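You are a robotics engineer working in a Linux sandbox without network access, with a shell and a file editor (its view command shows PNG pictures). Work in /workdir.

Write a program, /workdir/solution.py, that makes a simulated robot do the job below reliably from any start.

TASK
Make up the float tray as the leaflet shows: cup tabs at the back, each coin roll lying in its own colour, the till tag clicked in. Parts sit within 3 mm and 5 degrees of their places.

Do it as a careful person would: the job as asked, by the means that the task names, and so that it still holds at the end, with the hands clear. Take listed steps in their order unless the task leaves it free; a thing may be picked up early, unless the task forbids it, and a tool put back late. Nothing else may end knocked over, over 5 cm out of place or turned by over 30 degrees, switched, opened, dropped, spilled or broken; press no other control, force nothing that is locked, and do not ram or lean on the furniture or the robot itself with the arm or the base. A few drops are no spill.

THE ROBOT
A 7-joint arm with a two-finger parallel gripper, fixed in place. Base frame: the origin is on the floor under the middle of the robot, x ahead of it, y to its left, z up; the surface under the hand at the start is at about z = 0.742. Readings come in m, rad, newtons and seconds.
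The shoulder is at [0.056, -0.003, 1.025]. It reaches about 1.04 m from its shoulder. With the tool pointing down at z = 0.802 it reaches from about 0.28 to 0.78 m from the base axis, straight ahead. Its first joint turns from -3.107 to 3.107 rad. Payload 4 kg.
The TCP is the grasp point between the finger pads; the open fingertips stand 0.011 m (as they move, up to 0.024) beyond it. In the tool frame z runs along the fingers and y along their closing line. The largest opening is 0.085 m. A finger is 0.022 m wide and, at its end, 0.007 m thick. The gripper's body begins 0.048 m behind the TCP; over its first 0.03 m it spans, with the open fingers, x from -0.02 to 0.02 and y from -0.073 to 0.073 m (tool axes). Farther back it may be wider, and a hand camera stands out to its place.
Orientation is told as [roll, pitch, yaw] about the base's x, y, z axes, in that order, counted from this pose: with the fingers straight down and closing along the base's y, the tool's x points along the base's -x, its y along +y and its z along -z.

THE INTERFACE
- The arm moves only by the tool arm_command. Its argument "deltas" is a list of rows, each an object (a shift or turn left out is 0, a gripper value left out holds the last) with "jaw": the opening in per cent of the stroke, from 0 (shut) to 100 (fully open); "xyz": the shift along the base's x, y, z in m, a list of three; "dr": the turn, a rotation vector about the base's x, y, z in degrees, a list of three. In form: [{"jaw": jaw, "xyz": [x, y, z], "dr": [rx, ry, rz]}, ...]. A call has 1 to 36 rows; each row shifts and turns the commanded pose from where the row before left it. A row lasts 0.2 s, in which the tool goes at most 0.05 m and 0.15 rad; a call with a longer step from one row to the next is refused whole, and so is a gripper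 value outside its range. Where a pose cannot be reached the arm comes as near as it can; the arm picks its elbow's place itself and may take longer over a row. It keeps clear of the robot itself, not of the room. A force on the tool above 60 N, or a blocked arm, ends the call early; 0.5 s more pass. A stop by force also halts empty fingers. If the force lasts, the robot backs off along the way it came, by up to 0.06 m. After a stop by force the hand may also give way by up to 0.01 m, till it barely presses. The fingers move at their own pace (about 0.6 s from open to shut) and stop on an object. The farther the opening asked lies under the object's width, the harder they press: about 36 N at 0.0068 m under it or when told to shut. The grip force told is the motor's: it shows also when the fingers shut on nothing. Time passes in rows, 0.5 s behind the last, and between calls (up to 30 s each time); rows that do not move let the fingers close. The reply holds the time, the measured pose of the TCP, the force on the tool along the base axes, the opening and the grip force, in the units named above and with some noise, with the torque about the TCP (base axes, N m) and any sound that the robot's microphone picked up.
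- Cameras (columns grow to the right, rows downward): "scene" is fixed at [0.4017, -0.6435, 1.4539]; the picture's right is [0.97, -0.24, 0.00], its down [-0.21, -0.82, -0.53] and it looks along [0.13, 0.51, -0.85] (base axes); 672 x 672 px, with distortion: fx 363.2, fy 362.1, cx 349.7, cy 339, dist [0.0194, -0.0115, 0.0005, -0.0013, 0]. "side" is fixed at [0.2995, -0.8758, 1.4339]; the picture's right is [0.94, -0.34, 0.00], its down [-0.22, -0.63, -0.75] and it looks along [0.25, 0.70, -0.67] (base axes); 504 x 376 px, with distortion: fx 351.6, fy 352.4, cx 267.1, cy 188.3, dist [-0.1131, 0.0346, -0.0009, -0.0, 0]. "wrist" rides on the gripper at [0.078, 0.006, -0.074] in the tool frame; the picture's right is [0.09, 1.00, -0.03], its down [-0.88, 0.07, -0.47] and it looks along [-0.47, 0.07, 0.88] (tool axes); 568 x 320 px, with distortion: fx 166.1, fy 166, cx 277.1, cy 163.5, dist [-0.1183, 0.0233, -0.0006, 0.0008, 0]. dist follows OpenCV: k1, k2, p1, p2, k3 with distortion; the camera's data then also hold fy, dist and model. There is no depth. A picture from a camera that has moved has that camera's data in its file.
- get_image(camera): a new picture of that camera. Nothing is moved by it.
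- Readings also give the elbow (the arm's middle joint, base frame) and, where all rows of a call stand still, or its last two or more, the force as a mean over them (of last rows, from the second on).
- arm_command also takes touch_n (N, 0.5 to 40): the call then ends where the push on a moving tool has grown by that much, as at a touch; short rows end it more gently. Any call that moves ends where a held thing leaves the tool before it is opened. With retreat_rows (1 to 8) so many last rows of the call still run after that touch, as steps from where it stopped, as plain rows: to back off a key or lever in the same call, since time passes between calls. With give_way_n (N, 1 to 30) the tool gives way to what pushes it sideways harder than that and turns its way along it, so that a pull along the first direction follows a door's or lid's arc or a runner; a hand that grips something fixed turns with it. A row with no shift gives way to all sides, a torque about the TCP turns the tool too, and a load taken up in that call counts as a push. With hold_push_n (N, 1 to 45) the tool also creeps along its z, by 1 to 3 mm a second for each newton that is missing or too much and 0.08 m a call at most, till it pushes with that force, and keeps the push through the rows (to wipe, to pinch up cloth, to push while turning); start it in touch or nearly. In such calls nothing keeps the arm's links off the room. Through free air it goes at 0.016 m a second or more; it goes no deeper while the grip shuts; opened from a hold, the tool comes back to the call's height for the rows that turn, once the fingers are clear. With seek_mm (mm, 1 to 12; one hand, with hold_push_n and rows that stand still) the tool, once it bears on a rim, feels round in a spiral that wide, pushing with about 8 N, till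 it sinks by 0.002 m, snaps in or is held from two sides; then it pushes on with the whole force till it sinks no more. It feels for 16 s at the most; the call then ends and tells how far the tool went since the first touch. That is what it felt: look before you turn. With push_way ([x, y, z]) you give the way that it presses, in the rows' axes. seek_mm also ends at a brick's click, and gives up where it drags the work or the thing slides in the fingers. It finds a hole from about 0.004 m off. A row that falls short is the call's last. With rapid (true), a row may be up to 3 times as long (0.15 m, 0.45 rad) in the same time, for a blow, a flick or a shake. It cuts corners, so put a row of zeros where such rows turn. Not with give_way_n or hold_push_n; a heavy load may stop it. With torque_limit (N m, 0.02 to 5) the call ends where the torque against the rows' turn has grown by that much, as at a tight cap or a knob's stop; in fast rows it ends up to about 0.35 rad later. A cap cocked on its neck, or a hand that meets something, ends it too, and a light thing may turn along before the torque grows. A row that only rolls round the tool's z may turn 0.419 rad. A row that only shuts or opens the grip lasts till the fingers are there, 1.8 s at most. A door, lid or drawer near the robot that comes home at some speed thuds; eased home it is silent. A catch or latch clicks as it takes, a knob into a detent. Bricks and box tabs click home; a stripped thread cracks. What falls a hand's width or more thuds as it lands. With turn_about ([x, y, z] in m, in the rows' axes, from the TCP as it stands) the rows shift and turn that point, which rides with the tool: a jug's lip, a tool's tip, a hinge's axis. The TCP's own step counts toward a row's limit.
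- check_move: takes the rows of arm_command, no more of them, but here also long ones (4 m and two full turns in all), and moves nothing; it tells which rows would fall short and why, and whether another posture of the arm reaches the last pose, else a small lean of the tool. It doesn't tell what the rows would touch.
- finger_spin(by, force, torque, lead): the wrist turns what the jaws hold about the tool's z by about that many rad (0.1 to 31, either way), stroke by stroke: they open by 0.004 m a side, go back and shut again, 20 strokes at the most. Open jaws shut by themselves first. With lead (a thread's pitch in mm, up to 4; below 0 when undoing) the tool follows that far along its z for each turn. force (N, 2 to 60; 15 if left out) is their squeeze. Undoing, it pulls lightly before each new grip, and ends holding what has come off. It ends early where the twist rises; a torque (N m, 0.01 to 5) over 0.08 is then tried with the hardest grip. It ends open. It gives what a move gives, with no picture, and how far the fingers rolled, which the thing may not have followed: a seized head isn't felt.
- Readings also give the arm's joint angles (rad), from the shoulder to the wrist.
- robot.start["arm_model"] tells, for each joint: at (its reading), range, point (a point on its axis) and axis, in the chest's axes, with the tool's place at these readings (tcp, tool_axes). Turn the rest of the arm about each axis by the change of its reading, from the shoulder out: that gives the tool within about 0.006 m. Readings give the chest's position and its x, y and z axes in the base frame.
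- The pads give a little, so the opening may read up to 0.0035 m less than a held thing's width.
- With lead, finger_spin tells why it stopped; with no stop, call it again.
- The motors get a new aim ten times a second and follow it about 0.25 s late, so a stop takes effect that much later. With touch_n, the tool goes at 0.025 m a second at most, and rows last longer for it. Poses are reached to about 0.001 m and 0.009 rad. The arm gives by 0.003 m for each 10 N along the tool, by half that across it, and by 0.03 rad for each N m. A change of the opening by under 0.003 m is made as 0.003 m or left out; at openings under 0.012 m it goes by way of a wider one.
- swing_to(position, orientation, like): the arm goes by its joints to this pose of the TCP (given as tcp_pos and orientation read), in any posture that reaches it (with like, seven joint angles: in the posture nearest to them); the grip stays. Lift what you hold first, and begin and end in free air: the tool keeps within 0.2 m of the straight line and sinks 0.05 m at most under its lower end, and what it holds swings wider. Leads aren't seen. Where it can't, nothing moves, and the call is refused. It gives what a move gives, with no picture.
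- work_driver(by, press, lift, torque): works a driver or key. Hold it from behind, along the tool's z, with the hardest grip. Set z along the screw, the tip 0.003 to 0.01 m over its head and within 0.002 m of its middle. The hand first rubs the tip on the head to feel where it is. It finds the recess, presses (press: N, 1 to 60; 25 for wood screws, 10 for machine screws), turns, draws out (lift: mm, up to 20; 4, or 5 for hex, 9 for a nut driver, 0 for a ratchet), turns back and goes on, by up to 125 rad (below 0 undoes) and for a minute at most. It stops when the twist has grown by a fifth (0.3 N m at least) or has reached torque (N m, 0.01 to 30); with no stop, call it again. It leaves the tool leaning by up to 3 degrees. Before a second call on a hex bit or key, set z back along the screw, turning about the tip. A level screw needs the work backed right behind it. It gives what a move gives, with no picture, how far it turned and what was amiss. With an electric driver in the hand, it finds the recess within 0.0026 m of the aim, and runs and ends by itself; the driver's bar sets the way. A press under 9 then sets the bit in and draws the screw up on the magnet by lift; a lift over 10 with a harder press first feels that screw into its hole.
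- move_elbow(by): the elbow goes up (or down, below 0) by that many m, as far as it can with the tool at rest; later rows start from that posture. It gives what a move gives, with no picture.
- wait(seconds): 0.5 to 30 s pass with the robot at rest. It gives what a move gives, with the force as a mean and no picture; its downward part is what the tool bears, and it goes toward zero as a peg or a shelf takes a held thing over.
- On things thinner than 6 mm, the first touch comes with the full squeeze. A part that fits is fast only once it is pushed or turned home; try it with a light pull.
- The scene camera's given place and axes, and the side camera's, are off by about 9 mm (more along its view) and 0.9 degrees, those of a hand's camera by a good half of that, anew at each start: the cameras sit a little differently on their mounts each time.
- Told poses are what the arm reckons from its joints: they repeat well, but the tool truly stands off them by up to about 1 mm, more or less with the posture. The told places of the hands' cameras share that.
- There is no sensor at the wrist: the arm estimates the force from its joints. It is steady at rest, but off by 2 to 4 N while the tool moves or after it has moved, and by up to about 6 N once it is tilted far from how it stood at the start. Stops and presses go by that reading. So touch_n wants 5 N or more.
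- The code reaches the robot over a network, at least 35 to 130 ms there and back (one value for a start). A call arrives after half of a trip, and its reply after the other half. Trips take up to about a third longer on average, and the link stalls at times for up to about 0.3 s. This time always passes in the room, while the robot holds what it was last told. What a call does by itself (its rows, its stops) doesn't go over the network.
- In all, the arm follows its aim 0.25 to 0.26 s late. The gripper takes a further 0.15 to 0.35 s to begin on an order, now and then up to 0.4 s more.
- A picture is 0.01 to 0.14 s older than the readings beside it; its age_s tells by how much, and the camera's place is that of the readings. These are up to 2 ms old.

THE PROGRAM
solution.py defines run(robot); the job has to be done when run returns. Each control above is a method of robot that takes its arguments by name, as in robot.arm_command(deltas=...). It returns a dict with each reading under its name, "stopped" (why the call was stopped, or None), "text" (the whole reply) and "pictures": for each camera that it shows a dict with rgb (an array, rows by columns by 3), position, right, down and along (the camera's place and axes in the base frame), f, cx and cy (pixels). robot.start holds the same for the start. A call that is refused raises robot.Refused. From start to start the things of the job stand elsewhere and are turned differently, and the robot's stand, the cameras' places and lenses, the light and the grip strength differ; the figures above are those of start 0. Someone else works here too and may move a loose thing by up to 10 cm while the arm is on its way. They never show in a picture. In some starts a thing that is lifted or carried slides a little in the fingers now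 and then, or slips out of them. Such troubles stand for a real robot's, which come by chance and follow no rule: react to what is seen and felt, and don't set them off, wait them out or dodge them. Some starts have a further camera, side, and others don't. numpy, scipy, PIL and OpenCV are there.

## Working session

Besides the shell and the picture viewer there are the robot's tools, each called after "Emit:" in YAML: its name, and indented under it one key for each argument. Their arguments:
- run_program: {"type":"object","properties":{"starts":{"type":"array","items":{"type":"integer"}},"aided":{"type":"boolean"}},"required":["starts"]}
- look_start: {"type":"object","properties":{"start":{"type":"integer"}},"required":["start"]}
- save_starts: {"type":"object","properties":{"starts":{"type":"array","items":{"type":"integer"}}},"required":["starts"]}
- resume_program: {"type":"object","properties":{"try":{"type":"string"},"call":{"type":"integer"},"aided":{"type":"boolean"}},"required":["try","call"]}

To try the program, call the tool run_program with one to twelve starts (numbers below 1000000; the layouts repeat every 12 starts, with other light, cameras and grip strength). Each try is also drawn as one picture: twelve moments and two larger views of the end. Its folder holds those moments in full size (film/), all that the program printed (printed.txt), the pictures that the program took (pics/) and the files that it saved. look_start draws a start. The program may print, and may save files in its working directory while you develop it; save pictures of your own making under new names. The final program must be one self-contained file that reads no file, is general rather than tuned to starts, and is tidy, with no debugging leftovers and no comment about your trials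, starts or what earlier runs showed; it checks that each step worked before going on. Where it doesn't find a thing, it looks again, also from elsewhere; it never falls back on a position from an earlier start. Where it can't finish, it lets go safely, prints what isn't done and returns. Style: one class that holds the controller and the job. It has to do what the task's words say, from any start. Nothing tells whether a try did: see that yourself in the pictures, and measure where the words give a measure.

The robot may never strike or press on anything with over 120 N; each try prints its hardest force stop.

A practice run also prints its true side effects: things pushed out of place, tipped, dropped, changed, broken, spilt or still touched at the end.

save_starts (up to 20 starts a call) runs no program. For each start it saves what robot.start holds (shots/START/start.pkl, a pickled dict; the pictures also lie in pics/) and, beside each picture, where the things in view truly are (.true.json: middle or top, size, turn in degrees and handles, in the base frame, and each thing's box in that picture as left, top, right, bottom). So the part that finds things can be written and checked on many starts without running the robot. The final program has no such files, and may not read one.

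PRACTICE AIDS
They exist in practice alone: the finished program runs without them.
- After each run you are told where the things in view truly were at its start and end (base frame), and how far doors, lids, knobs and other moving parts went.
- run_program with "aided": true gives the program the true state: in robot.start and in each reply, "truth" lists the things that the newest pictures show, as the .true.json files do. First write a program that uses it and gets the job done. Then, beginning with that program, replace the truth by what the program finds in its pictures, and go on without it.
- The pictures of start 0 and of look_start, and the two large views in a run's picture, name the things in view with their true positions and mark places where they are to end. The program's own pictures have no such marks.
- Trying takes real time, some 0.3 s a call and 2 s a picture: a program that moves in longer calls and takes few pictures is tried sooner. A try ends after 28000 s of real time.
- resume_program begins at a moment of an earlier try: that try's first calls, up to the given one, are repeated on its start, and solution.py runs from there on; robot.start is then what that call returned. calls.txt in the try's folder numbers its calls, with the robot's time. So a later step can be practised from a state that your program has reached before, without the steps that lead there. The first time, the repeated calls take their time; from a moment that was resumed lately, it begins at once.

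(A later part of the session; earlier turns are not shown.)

```bash
cd /workdir && sed -n 420,831p main.py
```

```text
        for first in range(0, len(rows), 36):
            self.aim = poses[min(first + 36, len(rows))]
            if not self.note(self.robot.arm_command(deltas=rows[first:first + 36], **guards)):
                return False
        return True

    def settle(self, goal):
        """Goes to a nearby pose in free air and takes up what the arm has strayed from its aim."""
        arrived = self.go(goal, step=0.025)
        off = inverse(goal) @ self.tool
        if arrived and (np.linalg.norm(off[:3, 3]) > 0.0009 or np.linalg.norm(rotvec(off)) > 0.008):
            self.aim = self.tool.copy()
            arrived = self.go(goal, step=0.025)
        return arrived

    def travel(self, goal, clearance=0.14, opening=None):
        """Rises to a free height, crosses, and comes down on the goal."""
        level = self.table + clearance
        if np.linalg.norm(split_tool(goal) - split_tool(self.aim)) < 0.04:
            return self.go(goal, opening=opening)
        if self.aim[2, 3] < level - 0.005 and not self.go(at_height(self.aim, level)):
            return False
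        if not self.go(at_height(goal, max(level, goal[2, 3])), opening=opening):
            return False
        return goal[2, 3] >= level or self.go(goal)

    def jaws(self, opening):
        self.note(self.robot.arm_command(deltas=[{"jaw": float(np.clip(opening / 0.085 * 100, 0, 100))}]))

    def take_posture(self):
        """Brings the elbow up and the camera to the far side, where the wrist can turn either way."""
        position = [0.48, 0.0, self.table + 0.28]
        self.aim = join_tool([*position, 0, 0, np.pi])
        try:
            self.note(self.robot.swing_to(position=position, orientation=[0, 0, np.pi],
                                          like=[0, 0.3, 0, 1.6, 0, 1.25, 0]))
        except self.robot.Refused:
            goal, self.aim = self.aim, self.tool.copy()
            self.go(goal)

    # ------------------------------------------------------------ looking

    def hand_mask(self):
        half = round(self.reply["gripper_width"] / 2, 3)
        if half not in self.hand_masks:
            tip = np.sqrt(0.0575 ** 2 - (half - 0.0057) ** 2) - 0.033
            finger = box(-0.013, 0.013, half - 0.002, half + 0.014, tip - 0.05, tip + 0.002)
            body = box(-0.022, 0.022, -0.078, 0.078, -0.2, tip - 0.06)
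            knuckle = box(-0.021, 0.021, half - 0.004, half + 0.037, tip - 0.07, tip - 0.04)
            mount = self.told_mount @ self.mount_error
            rays = self.lens.rays @ mount[:3, :3].T.astype(np.float32)
            self.hand_masks[half] = np.any([crosses(mount[:3, 3], rays, piece) for piece in (
                finger, finger * [1, -1, 1], knuckle, knuckle * [1, -1, 1], body)], 0)
        return self.hand_masks[half]

    def look(self):
        """A picture from the hand, with its colours balanced on the table top."""
        picture = self.robot.get_image(camera="wrist")["pictures"]["wrist"]
        told = camera_pose(picture)
        view = Record(lens=self.lens, told=told, camera=told @ self.mount_error,
                      tool=told @ inverse(self.told_mount), clear=self.lens.sharp & ~self.hand_mask())
        rgb = picture["rgb"].astype(np.float32) + 0.5
        spots = np.stack([from_above(view, layer, self.table, (0.28, 0.74, -0.6, 0.5), 0.006).ravel()
                          for layer in (*cv2.split(rgb), np.ones(rgb.shape[:2]))], 1)
        spots = spots[spots[:, 3] > 0.999, :3]
        if self.table_colour is None:
            self.table_colour = np.median(spots[spots[:, 1] >= np.percentile(spots[:, 1], 40)], 0)
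        ratio = spots / self.table_colour
        spots = spots[(np.ptp(ratio, axis=1) < 0.14 * ratio[:, 1]) & (ratio[:, 1] > 0.7)]
        colour = np.median(spots, 0) if len(spots) > 150 else self.table_colour
        view.rgb = (rgb / colour * TABLE_TINT).astype(np.float32)
        view.hue, view.sat, view.val = cv2.split(cv2.cvtColor(view.rgb, cv2.COLOR_RGB2HSV))
        return view

    def look_down(self, x, y, height, yaw=0.0, lean=0.3):
        """Looks from this height over a spot, the camera standing out from the hand towards yaw."""
        for lean in np.arange(lean, 0.9, 0.05):
            pose = turn(z=yaw + np.pi) @ turn(y=lean) @ DOWN
            pose = shift(*([x, y, self.table + height] - (pose @ self.told_mount @ self.mount_error)[:3, 3])) @ pose
            if within_reach(pose):
                break
        self.travel(pose, opening=0.085)
        return self.look()

    def survey(self):
        self.overview = [self.look_down(x, y, height, lean=0.35) for x, y, height in SURVEY]

    def sight(self, view, solids, contrast, pose, ground=None, pivot=np.eye(4)):
        """Solids to be fitted in a view; the fit moves them about the pivot, which is given in their own frame."""
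        before, after = inverse(view.camera) @ pose @ pivot, inverse(pivot) @ zoom(self.unit)
        return Record(view=view, solids=solids, contrast=contrast, ground=ground,
                      place=lambda x: before @ nudge(x) @ after)

    def silhouette(self, view, solids, pose):
        mask = np.zeros(view.val.shape, np.uint8)
        for solid in solids:
            pixels = outline(view.lens, [solid], inverse(view.camera) @ pose @ zoom(self.unit))[1]
            cv2.fillPoly(mask, [np.round(np.clip(pixels, -3000, 3000)).astype(np.int32)], 1)
        return mask > 0

    def scan(self, view, layers, area, cell, angles):
        """Matches layers of (image, nominal height, nominal patches) in the view as seen from above."""
        charts = [(from_above(view, image, self.table + height * self.unit, area, cell),
                   [(*np.multiply(patch[:4], self.unit), patch[4]) for patch in patches])
                  for image, height, patches in layers]
        score, pose = match(charts, area, cell, angles)
        return score, at_height(pose, self.table)

    # ------------------------------------------------------------ the tray

    def spot_tray(self, view):
        """The tray's pose and scale from one wide view, or None."""
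        _, rough = self.scan(view, [(~bare(view), 32, island(167, 303, 14, 20)), (dark(view), 32, island(167, 303, 14, 20))],
                             WORK_AREA, 0.005, np.radians(np.arange(-90, 90, 3)))
        fits = []
        for pose in (rough, rough @ turn(z=np.pi)):
            sight = Record(view=view, solids=TRAY, contrast=-view.val, ground=bare(view),
                           place=lambda x, pose=pose: inverse(view.camera) @ pose @ nudge(x) @ zoom(self.unit * (1 + x[6])))
            x, share, _ = align([sight], [0.02, 0.02, 1e-4, 1e-4, 1e-4, 0.1, 0.1], [9, 6, 4, 2, 2])
            fits.append((share, pose @ nudge(x), self.unit * (1 + x[6])))
        share, pose, unit = max(fits, key=lambda fit: fit[0])
        return (pose, unit) if share > 0.4 else None

    def calibrate(self):
        """Measures the tray, the kit's scale, the table's height and the camera's true seat from several sides."""
        found = next(filter(None, (self.spot_tray(self.look_down(*spot, lean=0.35)) for spot in SURVEY)), None)
        if found is None:
            return False
        self.tray, self.unit = found
        views = []
        for x, y, height, yaw, lean in [(0, 0, 0.30, 0, 0.45), (0, 0.10, 0.27, 1.5, 0.1), (0.03, 0.10, 0.21, 1.0, 0.2),
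                                        (0.11, 0.04, 0.22, 0, -0.1), (0.03, -0.01, 0.21, -1.0, 0.2),
                                        (0, -0.05, 0.27, -1.6, 0.1)]:
            x, y, _ = apply(self.tray, [x, y, 0])
            views.append(self.look_down(x, y, height, np.sin(heading(self.tray)) + yaw, lean))
        sights = []
        for view in views:
            def place(x, view=view):
                return inverse(view.told @ nudge(x[7:])) @ self.tray @ nudge(x) @ zoom(self.unit * (1 + x[6]))
            sights.append(Record(view=view, solids=TRAY, contrast=-view.val, ground=bare(view), place=place))
        spread = [0.02, 0.02, 0.02, 1e-5, 1e-5, 0.05, 0.08] + [0.005] * 3 + [0.01] * 3
        rough, _, _ = align(sights, spread, [14, 10, 6, 4, 3])
        for sight in sights:
            sight.place = lambda x, place=sight.place: place(x + rough)
        sights += [Record(view=sight.view, solids=LABELS, contrast=np.minimum(sight.view.val, 0.75),
                          ground=dark(sight.view), place=sight.place) for sight in sights]
        x, share, _ = align(sights, spread, [2, 2, 2])
        if share < 0.55:
            return False
        x += rough
        self.tray, self.unit, self.mount_error = self.tray @ nudge(x), self.unit * (1 + x[6]), nudge(x[7:])
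        self.table, self.hand_masks = self.tray[2, 3], {}
        return True

    def follow_tray(self, view):
        """Corrects the tray's pose by this view; tells whether it is still about where it was."""
        sight = self.sight(view, TRAY, -view.val, self.tray, bare(view))
        x, share, hits = align([sight], [0.001, 0.001, 1e-4, 1e-5, 1e-5, 0.008], [5, 3, 2])
        if share < 0.35 or hits < 30:
            return False
        self.tray = at_height(self.tray @ nudge(x), self.table)
        return True

    def refind_tray(self):
        for spot in [(*self.tray[:2, 3], 0.36)] + SURVEY:
            view = self.look_down(*spot)
            found = self.spot_tray(view)
            if found:
                self.tray = found[0]
                if self.follow_tray(self.look_down(*self.tray[:2, 3], 0.30)):
                    return True
        return False

    def goal_of(self, part):
        return self.tray @ shift(*np.multiply(part.goal, self.unit))

    # ------------------------------------------------------------ finding parts

    def pattern(self, part, view, rest):
        """What the part looks like from above, as layers for scan."""
        length, width, height = part.size
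        if part.kind == "divider":
            wood = coloured(view, "wood")
            flanks = [(-45, 45, 4, 14, 0.25), (-45, 45, -14, -4, 0.25), (47, 60, -14, 14, -0.3), (-60, -47, -14, 14, -0.3)]
            line = [(-42, 42, -1.5, 1.5, 1.0), (-42, 42, 3, 7, -0.5), (-42, 42, -7, -3, -0.5)]
            return [(wood, 26, flanks), (view.rgb[..., 2], rest + height, line)]
        if part.kind == "tag":
            wood = coloured(view, "wood")
            holder = [(7, 22, -30, 30, 0.5), (-22, -7, -30, 30, 0.5)] + [(*p[:4], -0.5) for p in island(44, 60, 8, 14)[1:]]
            return [(wood, 22, holder), (wood, rest + height, [(-4, 4, -18, 18, -0.3)])]
        mask = coloured(view, part.colour)
        for other in self.parts:
            if other.done and other is not part:
                mask &= ~self.silhouette(view, [slab(*(other.size[:2] + 8), 0, other.size[2])], self.goal_of(other))
        if part.kind == "bundle":
            ends = [(16, length / 2, -7, 7, 0.5), (-length / 2, -16, -7, 7, 0.5), (-12, 12, -7, 7, -0.4)]
            return [(mask, rest + height, ends + island(length, width, 2, 8)[1:])]
        if part.kind == "cup":
            return [(mask & (view.sat > 0.35), 30, island(length, width, 3, 10))]
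        return [(mask, rest + height / 2, island(length, width, 2, 8))]

    def part_sight(self, part, view, pose, pivot=np.eye(4)):
        if part.colour:
            return self.sight(view, part.solids, purity(view, part.colour), pose, pivot=pivot)
        top = [slab(*part.size[:2], part.size[2] - 0.5, part.size[2])]
        return self.sight(view, top, view.rgb[..., 2], pose, ~bare(view), pivot)

    def refine(self, part, views, pose, reaches=(6, 4, 2, 2)):
        """Fits an upright part to the views: its pose and the share of its outline that was found."""
        spread = [0.001 if part.kind == "divider" else 0.006, 0.006, 0.0005, 1e-5, 1e-5, 0.1]
        x, share, hits = align([self.part_sight(part, view, pose) for view in views], spread, reaches)
        return pose @ nudge(x), share if hits > 15 else 0.0

    def inspect(self, part, hint):
        """Looks closely at a likely place; returns the part's pose and the views of it, or None."""
        for _ in range(3):
            yaw = (heading(hint) - bearing(hint) + np.pi / 2) % np.pi - np.pi / 2 + bearing(hint)
            view = self.look_down(*hint[:2, 3], 0.14 + (part.rests[0] + part.size[2]) * self.unit, yaw)
            score, pose = self.scan(view, self.pattern(part, view, part.rests[0]), around(hint, 0.16), 0.0015,
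                                    np.radians(np.arange(-90, 90, 2 if part.kind == "divider" else 4)))
            if score < 0.3:
                return None
            off, hint = inverse(pose) @ hint, pose
            if abs(off[1, 3]) < (0.006 if part.size[0] > 100 else 0.015) and abs(off[0, 3]) < 0.015:
                break
        ways = [pose] if part.kind != "cup" else [pose, pose @ turn(z=np.pi)]
        pose, share = max((self.refine(part, [view], way @ shift(z=part.rests[0] * self.unit)) for way in ways),
                          key=lambda fit: fit[1])
        if share < 0.45:
            return None
        return (pose, [view]) if part.two_way else self.tell_front(part, pose, view)

    def tell_front(self, part, pose, first):
        """Looks from the robot's side to see at which end a cup has its tab, or the tag its label."""
        ways = sorted([pose, pose @ turn(z=np.pi)], key=lambda way: -np.cos(heading(way) - bearing(way)))
        if part.kind == "tag":
            for way in ways:
                view = self.look_down(*apply(way, [-0.06, 0, 0])[:2], 0.19, heading(ways[0]), 0.5 if way is ways[0] else 0)
                face = self.silhouette(view, [box(-4.1, -4, -14, 14, 22, 45)], way) & view.clear
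                if face.any() and ((view.rgb[..., 0] < 0.8 * view.rgb[..., 1])[face]).mean() > 0.25:
                    return way, [first]
            return None
        side = min((1, -1), key=lambda k: wrist_twist(self.grasp_of(part, pose, k)))
        self.travel(at_height(shift(*(pose @ shift(-part.pinch[0] * self.unit) - pose)[:3, 3])
                              @ self.grasp_of(part, pose, side), self.table + 0.10), 0.10)
        view = self.look()
        mask = coloured(view, part.colour)
        body = cv2.dilate(self.silhouette(view, part.solids[:1], pose).astype(np.uint8), np.ones((3, 3))) > 0
        tabs = [self.silhouette(view, part.solids[1:], way) & ~body & view.clear for way in ways]
        shares = [mask[tab].mean() if tab.any() else 0.0 for tab in tabs]
        self.debug = shares
        pose, share = self.refine(part, [first, view], ways[int(np.argmax(shares))])
        return (pose, [first, view]) if share > 0.5 and np.ptp(shares) > 0.2 else None

    def best_guess(self, part):
        angles = np.radians(np.arange(-90, 90, 6))
        return sorted((self.scan(view, self.pattern(part, view, part.rests[0]), WORK_AREA, 0.003, angles)
                       for view in self.overview), key=lambda found: -found[0])

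    def hints(self, part):
        """Likely places of the part in the overview; dividers stand between the bundles."""
        if part.kind != "divider":
            return [pose for score, pose in self.best_guess(part) if score > 0.2]
        if not self.rack_places:
            bundles = [self.best_guess(each)[0][1] for each in self.parts if each.kind == "bundle"]
            places = np.array([pose[:3, 3] for pose in bundles])
            along = np.linalg.svd(places - places.mean(0))[2][0]
            places = places[np.argsort(places @ along)]
            self.rack_places = [shift(*(a + b) / 2) @ turn(z=np.arctan2(-along[0], along[1]))
                                for a, b in zip(places, places[1:])]
        self.rack_places = self.rack_places[1:] + self.rack_places[:1]
        return self.rack_places

    def find(self, part):
        for again in (False, True):
            if again:
                self.survey()
                self.rack_places = []
            for hint in self.hints(part):
                found = self.inspect(part, hint)
                if found:
                    return found
        return None

    # ------------------------------------------------------------ handling parts

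    def grasp_of(self, part, pose, side, lean=0.0):
        return (pose @ shift(*np.multiply(part.pinch, self.unit)) @ turn(y=lean)
                @ turn(z=np.pi / 2 * (part.across + side + 1)) @ shift(z=FINGERTIP) @ DOWN)

    def choose_grip(self, part, pose):
        """The tool's pose in the part's frame that suits both the pick and the tray."""
        goal = self.goal_of(part)
        ends = [pose] if part.two_way else [pose, goal]
        side = min((1, -1), key=lambda k: max(wrist_twist(self.grasp_of(part, end, k)) for end in ends))
        for lean in np.arange(0, 0.6, 0.03):
            for grasp in (self.grasp_of(part, pose, side) @ shift(z=FINGERTIP - 0.004) @ turn(y=k * lean)
                          @ shift(z=0.004 - FINGERTIP) for k in (1, -1)):
                if within_reach(grasp) and within_reach(shift(z=0.05) @ grasp):
                    return inverse(pose) @ grasp
        return inverse(pose) @ self.grasp_of(part, pose, side)

    def holds(self, part):
        width, thick = self.reply["gripper_width"], part.thick * self.unit
        return thick - 0.004 < width < thick + 0.003 and width > 0.0003

    def pick(self, part, pose, views):
        """Takes the part; returns its pose in the tool's frame, or None."""
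        grip = self.choose_grip(part, pose)
        rise = (part.size[2] - part.pinch[2]) * self.unit + 0.012
        opening = part.thick * self.unit + (0.009 if part.kind == "roll" else 0.013)
        if not self.travel(shift(z=rise) @ pose @ grip, 0.10, opening):
            return None
        view = self.look()
        if part.kind != "tag":
            if self.refine(part, [view], pose, (3, 2))[1] < 0.35:
                return None
            pose = self.refine(part, views + [view], pose, (3, 2))[0]
        self.settle(shift(z=rise - 0.006) @ pose @ grip)
        self.go(pose @ grip, step=0.003, touch_n=7)
        if (self.tool - pose @ grip)[2, 3] < 0.003:
            self.jaws(0)
            if self.holds(part):
                held = inverse(self.tool) @ pose
                slip = inverse(grip) @ inverse(held)
                return shift(y=slip[1, 3]) @ turn(*rotvec(slip) * [1, 0, 1]) @ held
            self.jaws(opening)
        self.go(shift(z=rise) @ self.aim, step=0.01)
        return None

    def check_hold(self, part, view, held):
        """The part's pose in the hand as this view shows it."""
        pivot = inverse(held) @ shift(z=FINGERTIP - 0.006)
        sight = self.part_sight(part, view, view.tool @ held, pivot)
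        spread = [0.003, 0.0005, 0.002, 0.004, 0.04, 0.004] if part.colour else [0.003, 0.0005, 1e-4, 1e-4, 1e-3, 0.004]
        x, share, hits = align([sight], spread, [8, 5, 3, 2])
        return held @ pivot @ nudge(x) @ inverse(pivot) if share > 0.4 and hits > 20 else held

    def placing_pose(self, part, held):
        goal = self.goal_of(part)
        ways = [goal, goal @ turn(z=np.pi)] if part.two_way else [goal]
        pose = min((way @ inverse(held) for way in ways), key=wrist_twist)
        if part.kind == "roll":
            axis = goal @ shift(z=part.thick / 2 * self.unit)
            lean = -0.16 if part.goal[1] < 0 else 0.0
            pose = shift(z=0.002) @ axis @ turn(x=lean) @ inverse(axis) @ pose
        return pose

    def place(self, part, held):
        """Carries the held part to the tray and sets it in."""
        hang = part.pinch[2] * self.unit + FINGERTIP
        rise = {"divider": 50, "bundle": 80, "cup": 58, "roll": 56, "tag": 42}[part.kind] * self.unit
        self.go(shift(z=0.03) @ self.aim, step=0.008)
        self.travel(shift(z=rise) @ self.placing_pose(part, held), hang + 0.10)
        if not self.holds(part):
            return False
        view = self.look()
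        self.follow_tray(view)
        if part.kind == "divider":
            self.go(self.aim @ shift(x=-0.025))
            view = self.look()
            self.follow_tray(view)
        if part.kind != "tag":
            held = self.check_hold(part, view, held)
        pose = self.placing_pose(part, held)
        self.settle(shift(z=rise - 0.004) @ pose)
        self.clicked = False
        self.go(shift(z=-0.002 if part.kind in ("divider", "tag") else 0) @ pose, step=0.003, touch_n=7)
        if part.kind == "tag":
            self.note(self.robot.arm_command(deltas=[{"xyz": [0, 0, 0]}] * 10, hold_push_n=30))
            self.note(self.robot.arm_command(deltas=[{"xyz": [0, 0, 0]}] * 6, hold_push_n=3))
        self.look()
        self.jaws(max(0.013, part.thick * self.unit + 0.004))
        self.go(shift(z=0.03) @ self.aim, step=0.006)
        return True

    def seated(self, part):
        goal = self.goal_of(part)
        view = self.look_down(*goal[:2, 3], 0.20, heading(goal))
        self.follow_tray(view)
        goal = self.goal_of(part)
        pose, share = self.refine(part, [view], goal)
        self.debug = (inverse(goal) @ pose, share)
        return True

    def fit(self, part):
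        for _ in range(3):
            found = self.find(part)
            if found is None:
                return False
            held = self.pick(part, *found)
            if held is not None and self.place(part, held) and self.seated(part):
                return True
        return False

    def run(self):
        self.take_posture()
        if not (self.calibrate() or self.calibrate()):
            print("Not done: the float tray was not found.")
            return
        kind = None
        for part in self.parts:
            if part.kind != kind and part.kind in ("divider", "cup", "roll"):
                self.survey()
            kind = part.kind
            part.done = self.fit(part)
        missing = [part.name for part in self.parts if not part.done]
        print("Not done: " + ", ".join(missing) if missing else "The float tray is made up.")


def run(robot):
    FloatTrayJob(robot).run()
```

```bash
cd /workdir && cat dev.py mk.sh ov.py replay.py; wc runs/007_start5/log.txt; cat runs/007_start5/printed.txt | tail -20
```

```text
# ======== DEV WRAPPER ========
import pickle as _pk, time as _tm, traceback as _tb
_LOG = []; _REC = []; _ST = dict(depth=0, pic=0, call=0, t=0, ov={}, views={})
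def _f(a):
    if isinstance(a, np.ndarray) and a.shape == (4, 4):
        b = a @ DOWN if a[2, 2] < -0.3 else a
        e = Rotation.from_matrix(b[:3, :3]).as_euler('xyz', degrees=True)
        return '<%.1f %.1f %.1f|%.1f %.1f %.1f>' % (*a[:3, 3] * 1000, *e)
    if isinstance(a, np.ndarray): return np.array2string(a, precision=4, suppress_small=True, max_line_width=300) if a.size < 16 else 'arr'
    if isinstance(a, Record): return getattr(a, 'name', None) or ('v%s' % a.n if hasattr(a, 'n') else 'v%s' % getattr(a.view, 'n', '?') if hasattr(a, 'view') else '{' + ' '.join(k + '=' + _f(v) for k, v in vars(a).items()) + '}')
    if isinstance(a, (list, tuple)): return '[' + ' '.join(map(_f, a[:8])) + ']'
    if isinstance(a, (float, np.floating)): return '%.4g' % a
    return str(a)
def _log(s): _LOG.append('%4d %6.1f ' % (_ST['call'], _ST['t']) + ' ' * _ST['depth'] + s)
class _Robot:
    def __init__(s, r): s._r = r; s.start = r.start; s.Refused = r.Refused; _REC.append(('start', {}, r.start))
    def __getattr__(s, name):
        def call(**kw):
            rep = getattr(s._r, name)(**kw); _ST['call'] += 1; _ST['t'] = rep.get('t', _ST['t'])
            _REC.append((name, kw, {**rep, 'pictures': {c: {k: v for k, v in p.items() if k != 'rgb'} for c, p in rep['pictures'].items()}}))
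            g = {k: v for k, v in kw.items() if k != 'deltas'}
            known = ('t', 'tcp_pos', 'orientation', 'contact_force', 'wrist_torque', 'gripper_width', 'grip_force', 'joint angles', 'elbow', 'chest position', 'chest axes', "joints allow a turn about the tool's z of", 'taken')
            extra = [l for l in rep['text'].split('\n') if l.split(':')[0] not in known]
            if name != 'get_image' and (g or extra or rep['stopped'] or len(kw.get('deltas', [])) == 1):
                _log('* %s %s p=%s F=%s w=%s g=%s %s' % (name[:5], _f(list(g.values())), rep.get('tcp_pos'), rep.get('contact_force'), rep.get('gripper_width'), rep.get('grip_force'), ('!! ' + ' / '.join(extra)) if extra else ''))
            return rep
        return call
def _wrap(cls, name):
    fn = getattr(cls, name)
    def w(self, *a, **k):
        _ST['depth'] += 1
        try: r = fn(self, *a, **k)
        finally: _ST['depth'] -= 1
        if name in ('look', 'look_fixed'):
            if r is not None: r.n = _ST['call']
            return r
        d = self.__dict__.pop('debug', None)
        _log('%s(%s) -> %s %s' % (name, ' '.join(map(_f, a)), _f(r), '' if d is None else 'DBG ' + _f(d)))
        if name == 'calibrate': _log('CAL tray %s unit %.4f mount %s f %.0f' % (_f(self.tray), self.unit * 1000, _f(self.mount_error), self.lens.f[0]))
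        return r
    setattr(cls, name, w)
_QUIET = '__init__ note go settle travel jaws hand_mask look_down sight silhouette scan goal_of pattern part_sight grasp_of holds placing_pose run choose_grip hints'.split()
for _n, _v in list(vars(FloatTrayJob).items()):
    if callable(_v) and _n not in _QUIET + globals().get('_MORE', []): _wrap(FloatTrayJob, _n)
_align = align
def align(sights, spread, reaches):
    r = _align(sights, spread, reaches)
    _log('  align %s x=%s share=%.2f n=%d' % (_f(sights), np.array2string(r[0] * 1000, precision=1, suppress_small=True, max_line_width=300), r[1], r[2]))
    for s in sights:
        if hasattr(s.view, 'n'):
            _ST['ov'].setdefault(s.view.n, {})[(len(s.solids), len(s.solids[0]), round(float(np.ptp(s.solids[0][:, 0]))))] = (outline(s.view.lens, s.solids, s.place(r[0]), 5)[1], find_edges(s, s.place(r[0]), 2)[1])
    return r
def run(robot):
    job = FloatTrayJob(_Robot(robot)); _ST['job'] = job
    try: job.run()
    except Exception: _log(_tb.format_exc()); print(_tb.format_exc()[-600:])
    _log('cpu %.0f' % _tm.process_time())
    open('log.txt', 'w').write('\n'.join(_LOG) + '\n')
    _pk.dump(_ST['ov'], open('ov.pkl', 'wb'))
    if type(robot).__name__ != 'Replay': _pk.dump(_REC, open('rec.pkl', 'wb'))
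cat main.py dev.py $@ > solution.py && python3 -c "import solution"
# ov.py run cols scale n... : pictures with fitted outlines (red) ; env CROP=x0,y0,x1,y1 ; RAW=1 no overlay
import sys,cv2,numpy as np,glob,pickle,os
run,cols,sc=sys.argv[1],int(sys.argv[2]),float(sys.argv[3])
d=sorted(glob.glob(f'runs/{run}')+glob.glob(f'runs/{run}_*'))[0]
f=os.environ.get('OV',d+'/ov.pkl');O=pickle.load(open(f,'rb')) if os.path.exists(f) and not os.environ.get('RAW') else {}
ims=[]
for n in sys.argv[4:]:
    im=cv2.imread(sorted(glob.glob(f'{d}/pics/{int(n):03d}_*.png'))[-1])
    im=cv2.resize(im,None,fx=sc,fy=sc,interpolation=cv2.INTER_CUBIC)
    im=(255*(im/255.)**0.8).astype(np.uint8)
    for a,b in O.get(int(n),{}).values():
        for p in np.clip(a,-999,999): cv2.circle(im,tuple(np.round(((p+.5)*sc-.5)*4).astype(int).tolist()),3,(0,255,255),-1,cv2.LINE_AA,2)
    if os.environ.get('CROP'):
        x0,y0,x1,y1=[int(int(k)*sc) for k in os.environ['CROP'].split(',')];im=np.ascontiguousarray(im[y0:y1,x0:x1])
    if ims and im.shape!=ims[0].shape: im=cv2.resize(im,ims[0].shape[1::-1])
    cv2.putText(im,n,(5,20),0,0.6,(0,0,255),2)
    ims.append(im)
while len(ims)%cols: ims.append(ims[0]*0)
cv2.imwrite('v/m.png',np.vstack([np.hstack(ims[i:i+cols]) for i in range(0,len(ims),cols)]))
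# replay.py run : feeds recorded replies to the current solution.py (writes rp/log.txt, rp/ov.pkl)
import sys,pickle,glob,cv2,os
def rundir(run): return os.path.abspath(sorted(glob.glob(f'/workdir/runs/{run}')+glob.glob(f'/workdir/runs/{run}_*'))[0])
class Replay:
    class Refused(Exception): pass
    def __init__(s,run): s.d=rundir(run); s.R=pickle.load(open(s.d+'/rec.pkl','rb')); s.start=s.R[0][2]; s.i=0
    def __getattr__(s,name):
        def call(**kw):
            s.i+=1; n,k,rep=s.R[s.i]
            assert n==name,('diverged',s.i,n,name)
            for c,p in rep['pictures'].items(): p['rgb']=cv2.imread(f'{s.d}/pics/{s.i:03d}_{c}.png')[...,::-1].copy()
            return rep
        return call
if __name__=='__main__':
    import solution
    r=Replay(sys.argv[1]); os.makedirs('rp',exist_ok=True); os.chdir('rp'); solution.run(r)
  603  9019 59970 runs/007_start5/log.txt
Not done: divider 3, orange roll
```

View /workdir/runs/007_start5/film.png

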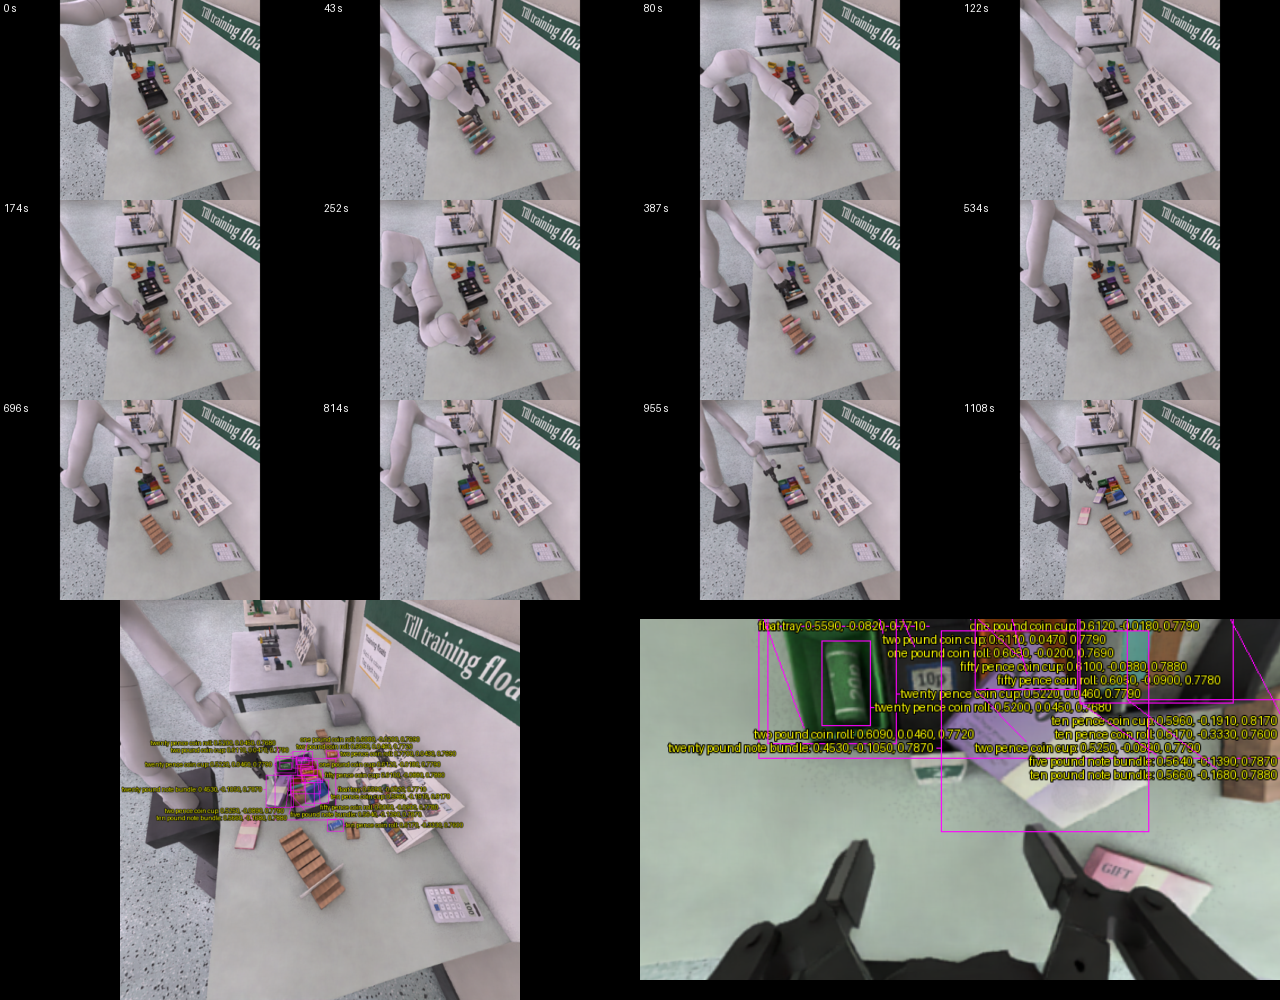

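```bash
cd /workdir && tail -75 runs/007_start5/log.txt | cut -c1-230
```

```text
 584  949.8  place(green roll <-0.7 0.0 32.1|0.0 3.3 -180.0>) -> True 
 588  955.0      align [v588] x=[-0.1 -0.1  0.   0.   0.   1.9] share=0.67 n=97
 588  955.0   follow_tray(v588) -> True 
 588  955.0      align [v588] x=[-1.3  2.5 -0.  -0.   0.  16.4] share=0.12 n=9
 588  955.0   refine(green roll [v588] <521.3 45.9 754.6|-0.0 0.0 0.6>) -> [<520.0 48.4 754.6|-0.0 0.0 1.5> 0] 
 588  955.0  seated(green roll) -> True DBG [<-1.3 2.5 -0.0|-0.0 0.0 0.9> 0]
 588  955.0 fit(green roll) -> True 
 588  955.0   best_guess(blue roll) -> [[0.6482 <789.0 204.0 746.8|0.0 0.0 -6.0>] [0.6477 <792.0 201.0 746.8|0.0 0.0 -12.0>] [0 <240.0 -780.0 746.8|0.0 0.0 -90.0>] [0 <240.0 -780.0 746.8|0.0 0.0 -90.0>]] 
 592  962.0       align [v592] x=[-1.  -0.1 -0.2 -0.   0.  16.6] share=0.77 n=68
 592  962.0    refine(blue roll [v592] <789.5 201.5 755.4|0.0 0.0 -10.0>) -> [<788.5 201.6 755.1|-0.0 0.0 -9.0> 0.7727] 
 592  962.0   inspect(blue roll <789.0 204.0 746.8|0.0 0.0 -6.0>) -> [<788.5 201.6 755.1|-0.0 0.0 -9.0> [v592]] 
 592  962.0  find(blue roll) -> [<788.5 201.6 755.1|-0.0 0.0 -9.0> [v592]] 
 596  967.2      align [v596] x=[ 1.2  0.1 -0.2  0.  -0.   0.3] share=0.65 n=55
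 596  967.2   refine(blue roll [v596] <788.5 201.6 755.1|-0.0 0.0 -9.0> [3 2]) -> [<789.8 201.5 755.0|0.0 0.0 -9.0> 0.6471] 
 596  967.2      align [v592 v596] x=[ 0.2  0.1 -0.6  0.  -0.   0.1] share=0.73 n=126
 596  967.2   refine(blue roll [v592 v596] <788.5 201.6 755.1|-0.0 0.0 -9.0> [3 2]) -> [<788.7 201.6 754.5|-0.0 -0.0 -9.0> 0.7326] 
 599  972.9   * arm_c [7] p=[0.7852, 0.2024, 0.7867] F=[0.7, 0.2, -0.2] w=0.0355 g=0.1 
 600  974.3   * arm_c [] p=[0.7853, 0.2023, 0.7881] F=[0.6, 0.6, 2.0] w=0.026 g=94.5 !! mean force: [0.59, 0.45, 0.82]
 600  974.3  pick(blue roll <788.5 201.6 755.1|-0.0 0.0 -9.0> [v592]) -> <-2.7 -0.0 33.7|-0.0 10.6 180.0> 
 605  982.3      align [v605] x=[-0.8  1.1  0.   0.   0.  -4.7] share=0.14 n=24
 605  982.3   follow_tray(v605) -> False 
 605  982.3      align [v605] x=[ 1.1  0.2  0.8  0.   8.1 -0.3] share=0.30 n=13
 605  982.3   check_hold(blue roll v605 <-2.7 -0.0 33.7|-0.0 10.6 180.0>) -> <-2.7 -0.0 33.7|-0.0 10.6 180.0> 
 607  988.5   * arm_c [7] p=[0.5182, -0.0203, 0.7895] F=[0.1, 0.0, -0.8] w=0.026 g=94.7 
 609  989.8   * arm_c [] p=[0.5182, -0.0202, 0.7895] F=[-0.1, 0.2, 0.7] w=0.0295 g=0.1 !! mean force: [-0.25, 0.06, 0.05]
 610  991.6  place(blue roll <-2.7 -0.0 33.7|-0.0 10.6 180.0>) -> True 
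 614  998.7      align [v614] x=[ 0.2  0.5  0.   0.   0.  -1.2] share=0.27 n=48
 614  998.7   follow_tray(v614) -> False 
 614  998.7      align [v614] x=[-4.3  4.6  0.  -0.   0.  -1.7] share=0.21 n=17
 614  998.7   refine(blue roll [v614] <521.9 -20.6 754.6|-0.0 0.0 0.6>) -> [<517.5 -16.0 754.6|-0.0 0.0 0.5> 0.2125] 
 614  998.7  seated(blue roll) -> True DBG [<-4.3 4.6 0.0|-0.0 0.0 -0.1> 0.2125]
 614  998.7 fit(blue roll) -> True 
 614  998.7   best_guess(orange roll) -> [[0.5989 <771.0 42.0 746.8|0.0 0.0 -6.0>] [0.5699 <771.0 42.0 746.8|0.0 0.0 -6.0>] [0 <240.0 -780.0 746.8|0.0 0.0 -90.0>] [0 <240.0 -780.0 746.8|0.0 0.0 -90.0>]] 
 618 1009.1       align [v618] x=[  7.2   0.   -0.    0.    0.  112.2] share=0.33 n=27
 618 1009.1    refine(orange roll [v618] <783.5 42.5 755.4|0.0 0.0 -14.0>) -> [<790.5 40.8 755.4|0.0 0.0 -7.6> 0.3253] 
 618 1009.1   inspect(orange roll <771.0 42.0 746.8|0.0 0.0 -6.0>) -> None 
 619 1011.5    * arm_c [] p=[0.7152, 0.0499, 0.824] F=[-0.8, -0.1, -2.2] w=0.0315 g=0.0 !! mean force: [-0.25, -0.25, -2.51]
 620 1011.5       align [v620] x=[  0.1  -0.8  -0.    0.   -0.  120. ] share=0.24 n=20
 620 1011.5    refine(orange roll [v620] <783.5 42.5 755.4|0.0 0.0 -14.0>) -> [<783.4 41.7 755.4|0.0 -0.0 -7.1> 0.2381] 
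 620 1011.5   inspect(orange roll <771.0 42.0 746.8|0.0 0.0 -6.0>) -> None 
 629 1029.2   survey() -> None 
 629 1029.2   best_guess(orange roll) -> [[0.5375 <771.0 42.0 746.8|0.0 0.0 -6.0>] [0.5324 <771.0 42.0 746.8|0.0 0.0 -6.0>] [0 <240.0 -780.0 746.8|0.0 0.0 -90.0>] [0 <240.0 -780.0 746.8|0.0 0.0 -90.0>]] 
 632 1035.3       align [v632] x=[-3.  -0.6 -0.   0.   0.  34.2] share=0.30 n=25
 632 1035.3    refine(orange roll [v632] <773.0 44.0 755.4|0.0 0.0 -10.0>) -> [<769.9 43.9 755.4|0.0 0.0 -8.0> 0.2976] 
 632 1035.3   inspect(orange roll <771.0 42.0 746.8|0.0 0.0 -6.0>) -> None 
 633 1037.1    * arm_c [] p=[0.715, 0.0497, 0.8249] F=[0.6, 0.8, -3.8] w=0.0315 g=0.1 !! mean force: [0.38, -0.08, -4.03]
 634 1037.1       align [v634] x=[-4.  -1.1 -0.   0.  -0.  72.2] share=0.33 n=28
 634 1037.1    refine(orange roll [v634] <782.0 42.5 755.4|0.0 0.0 -10.0>) -> [<777.9 42.1 755.4|0.0 -0.0 -5.9> 0.3333] 
 634 1037.1   inspect(orange roll <771.0 42.0 746.8|0.0 0.0 -6.0>) -> None 
 634 1037.1  find(orange roll) -> None 
 634 1037.1 fit(orange roll) -> False 
 634 1037.1   best_guess(till tag) -> [[0.8081 <594.0 -240.0 746.8|0.0 0.0 -90.0>] [0.8008 <669.0 -363.0 746.8|0.0 0.0 0.0>] [0.6979 <669.0 -381.0 746.8|0.0 0.0 -24.0>] [0.3282 <588.0 -69.0 746.8|0.0 0.0 48.0>]] 
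 642 1052.3   inspect(till tag <594.0 -240.0 746.8|0.0 0.0 -90.0>) -> None 
 646 1059.6       align [v646] x=[ 0.6  0.3  0.  -0.   0.   2. ] share=0.80 n=40
 646 1059.6    refine(till tag [v646] <671.0 -379.0 755.4|0.0 0.0 -18.0>) -> [<671.7 -378.9 755.4|-0.0 0.0 -17.9> 0.8] 
 650 1065.5    tell_front(till tag <671.7 -378.9 755.4|-0.0 0.0 -17.9> v646) -> [<671.7 -378.9 755.4|-0.0 0.0 -17.9> [v646]] 
 650 1065.5   inspect(till tag <669.0 -363.0 746.8|0.0 0.0 0.0>) -> [<671.7 -378.9 755.4|-0.0 0.0 -17.9> [v646]] 
 650 1065.5  find(till tag) -> [<671.7 -378.9 755.4|-0.0 0.0 -17.9> [v646]] 
 657 1078.5   * arm_c [7] p=[0.6733, -0.3728, 0.8175] F=[0.6, -1.1, 1.5] w=0.0213 g=0.0 
 658 1079.9   * arm_c [] p=[0.6734, -0.3724, 0.8174] F=[0.6, -0.7, 1.5] w=0.0085 g=94.5 !! mean force: [0.59, -0.75, 1.52]
 658 1079.9  pick(till tag <671.7 -378.9 755.4|-0.0 0.0 -17.9> [v646]) -> <-13.8 0.0 60.8|-18.9 0.0 90.0> 
 663 1088.4      align [v663] x=[ 0.   0.   0.  -0.  -0.  -1.2] share=0.13 n=16
 663 1088.4   follow_tray(v663) -> False 
 665 1091.5   * arm_c [7] p=[0.4673, -0.014, 0.8503] F=[0.9, -0.3, 2.2] w=0.0088 g=95.5 !! stopped in row 4: the force on the tool changed by as much as was asked; the commanded pose now lies on the row's line, as far along as the
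 666 1094.2   * arm_c [30] p=[0.4603, -0.0222, 0.8327] F=[-16.2, 5.6, 28.6] w=0.0085 g=95.1 !! mean force: [-11.81, 3.24, 19.61]
 667 1096.0   * arm_c [3] p=[0.4604, -0.0216, 0.8329] F=[-11.3, -1.1, 2.7] w=0.0085 g=95.0 !! mean force: [-11.68, -1.13, 6.49]
 669 1098.2   * arm_c [] p=[0.4586, -0.0213, 0.8331] F=[0.4, -1.1, 0.5] w=0.0132 g=0.1 !! mean force: [0.11, -0.79, 0.82]
 670 1100.0  place(till tag <-13.8 0.0 60.8|-18.9 0.0 90.0>) -> True 
 674 1107.6      align [v674] x=[ 0.2  1.2  0.   0.   0.  -4.3] share=0.33 n=51
 674 1107.6   follow_tray(v674) -> False 
 674 1107.6      align [v674] x=[ 2.   0.9  0.  -0.   0.  32.3] share=0.00 n=0
 674 1107.6   refine(till tag [v674] <468.0 -21.1 751.1|-0.0 0.0 0.6>) -> [<470.0 -20.1 751.1|-0.0 0.0 2.4> 0] 
 674 1107.6  seated(till tag) -> True DBG [<2.0 0.9 0.0|-0.0 0.0 1.9> 0]
 674 1107.6 fit(till tag) -> True 
 674 1107.6 cpu 37
```

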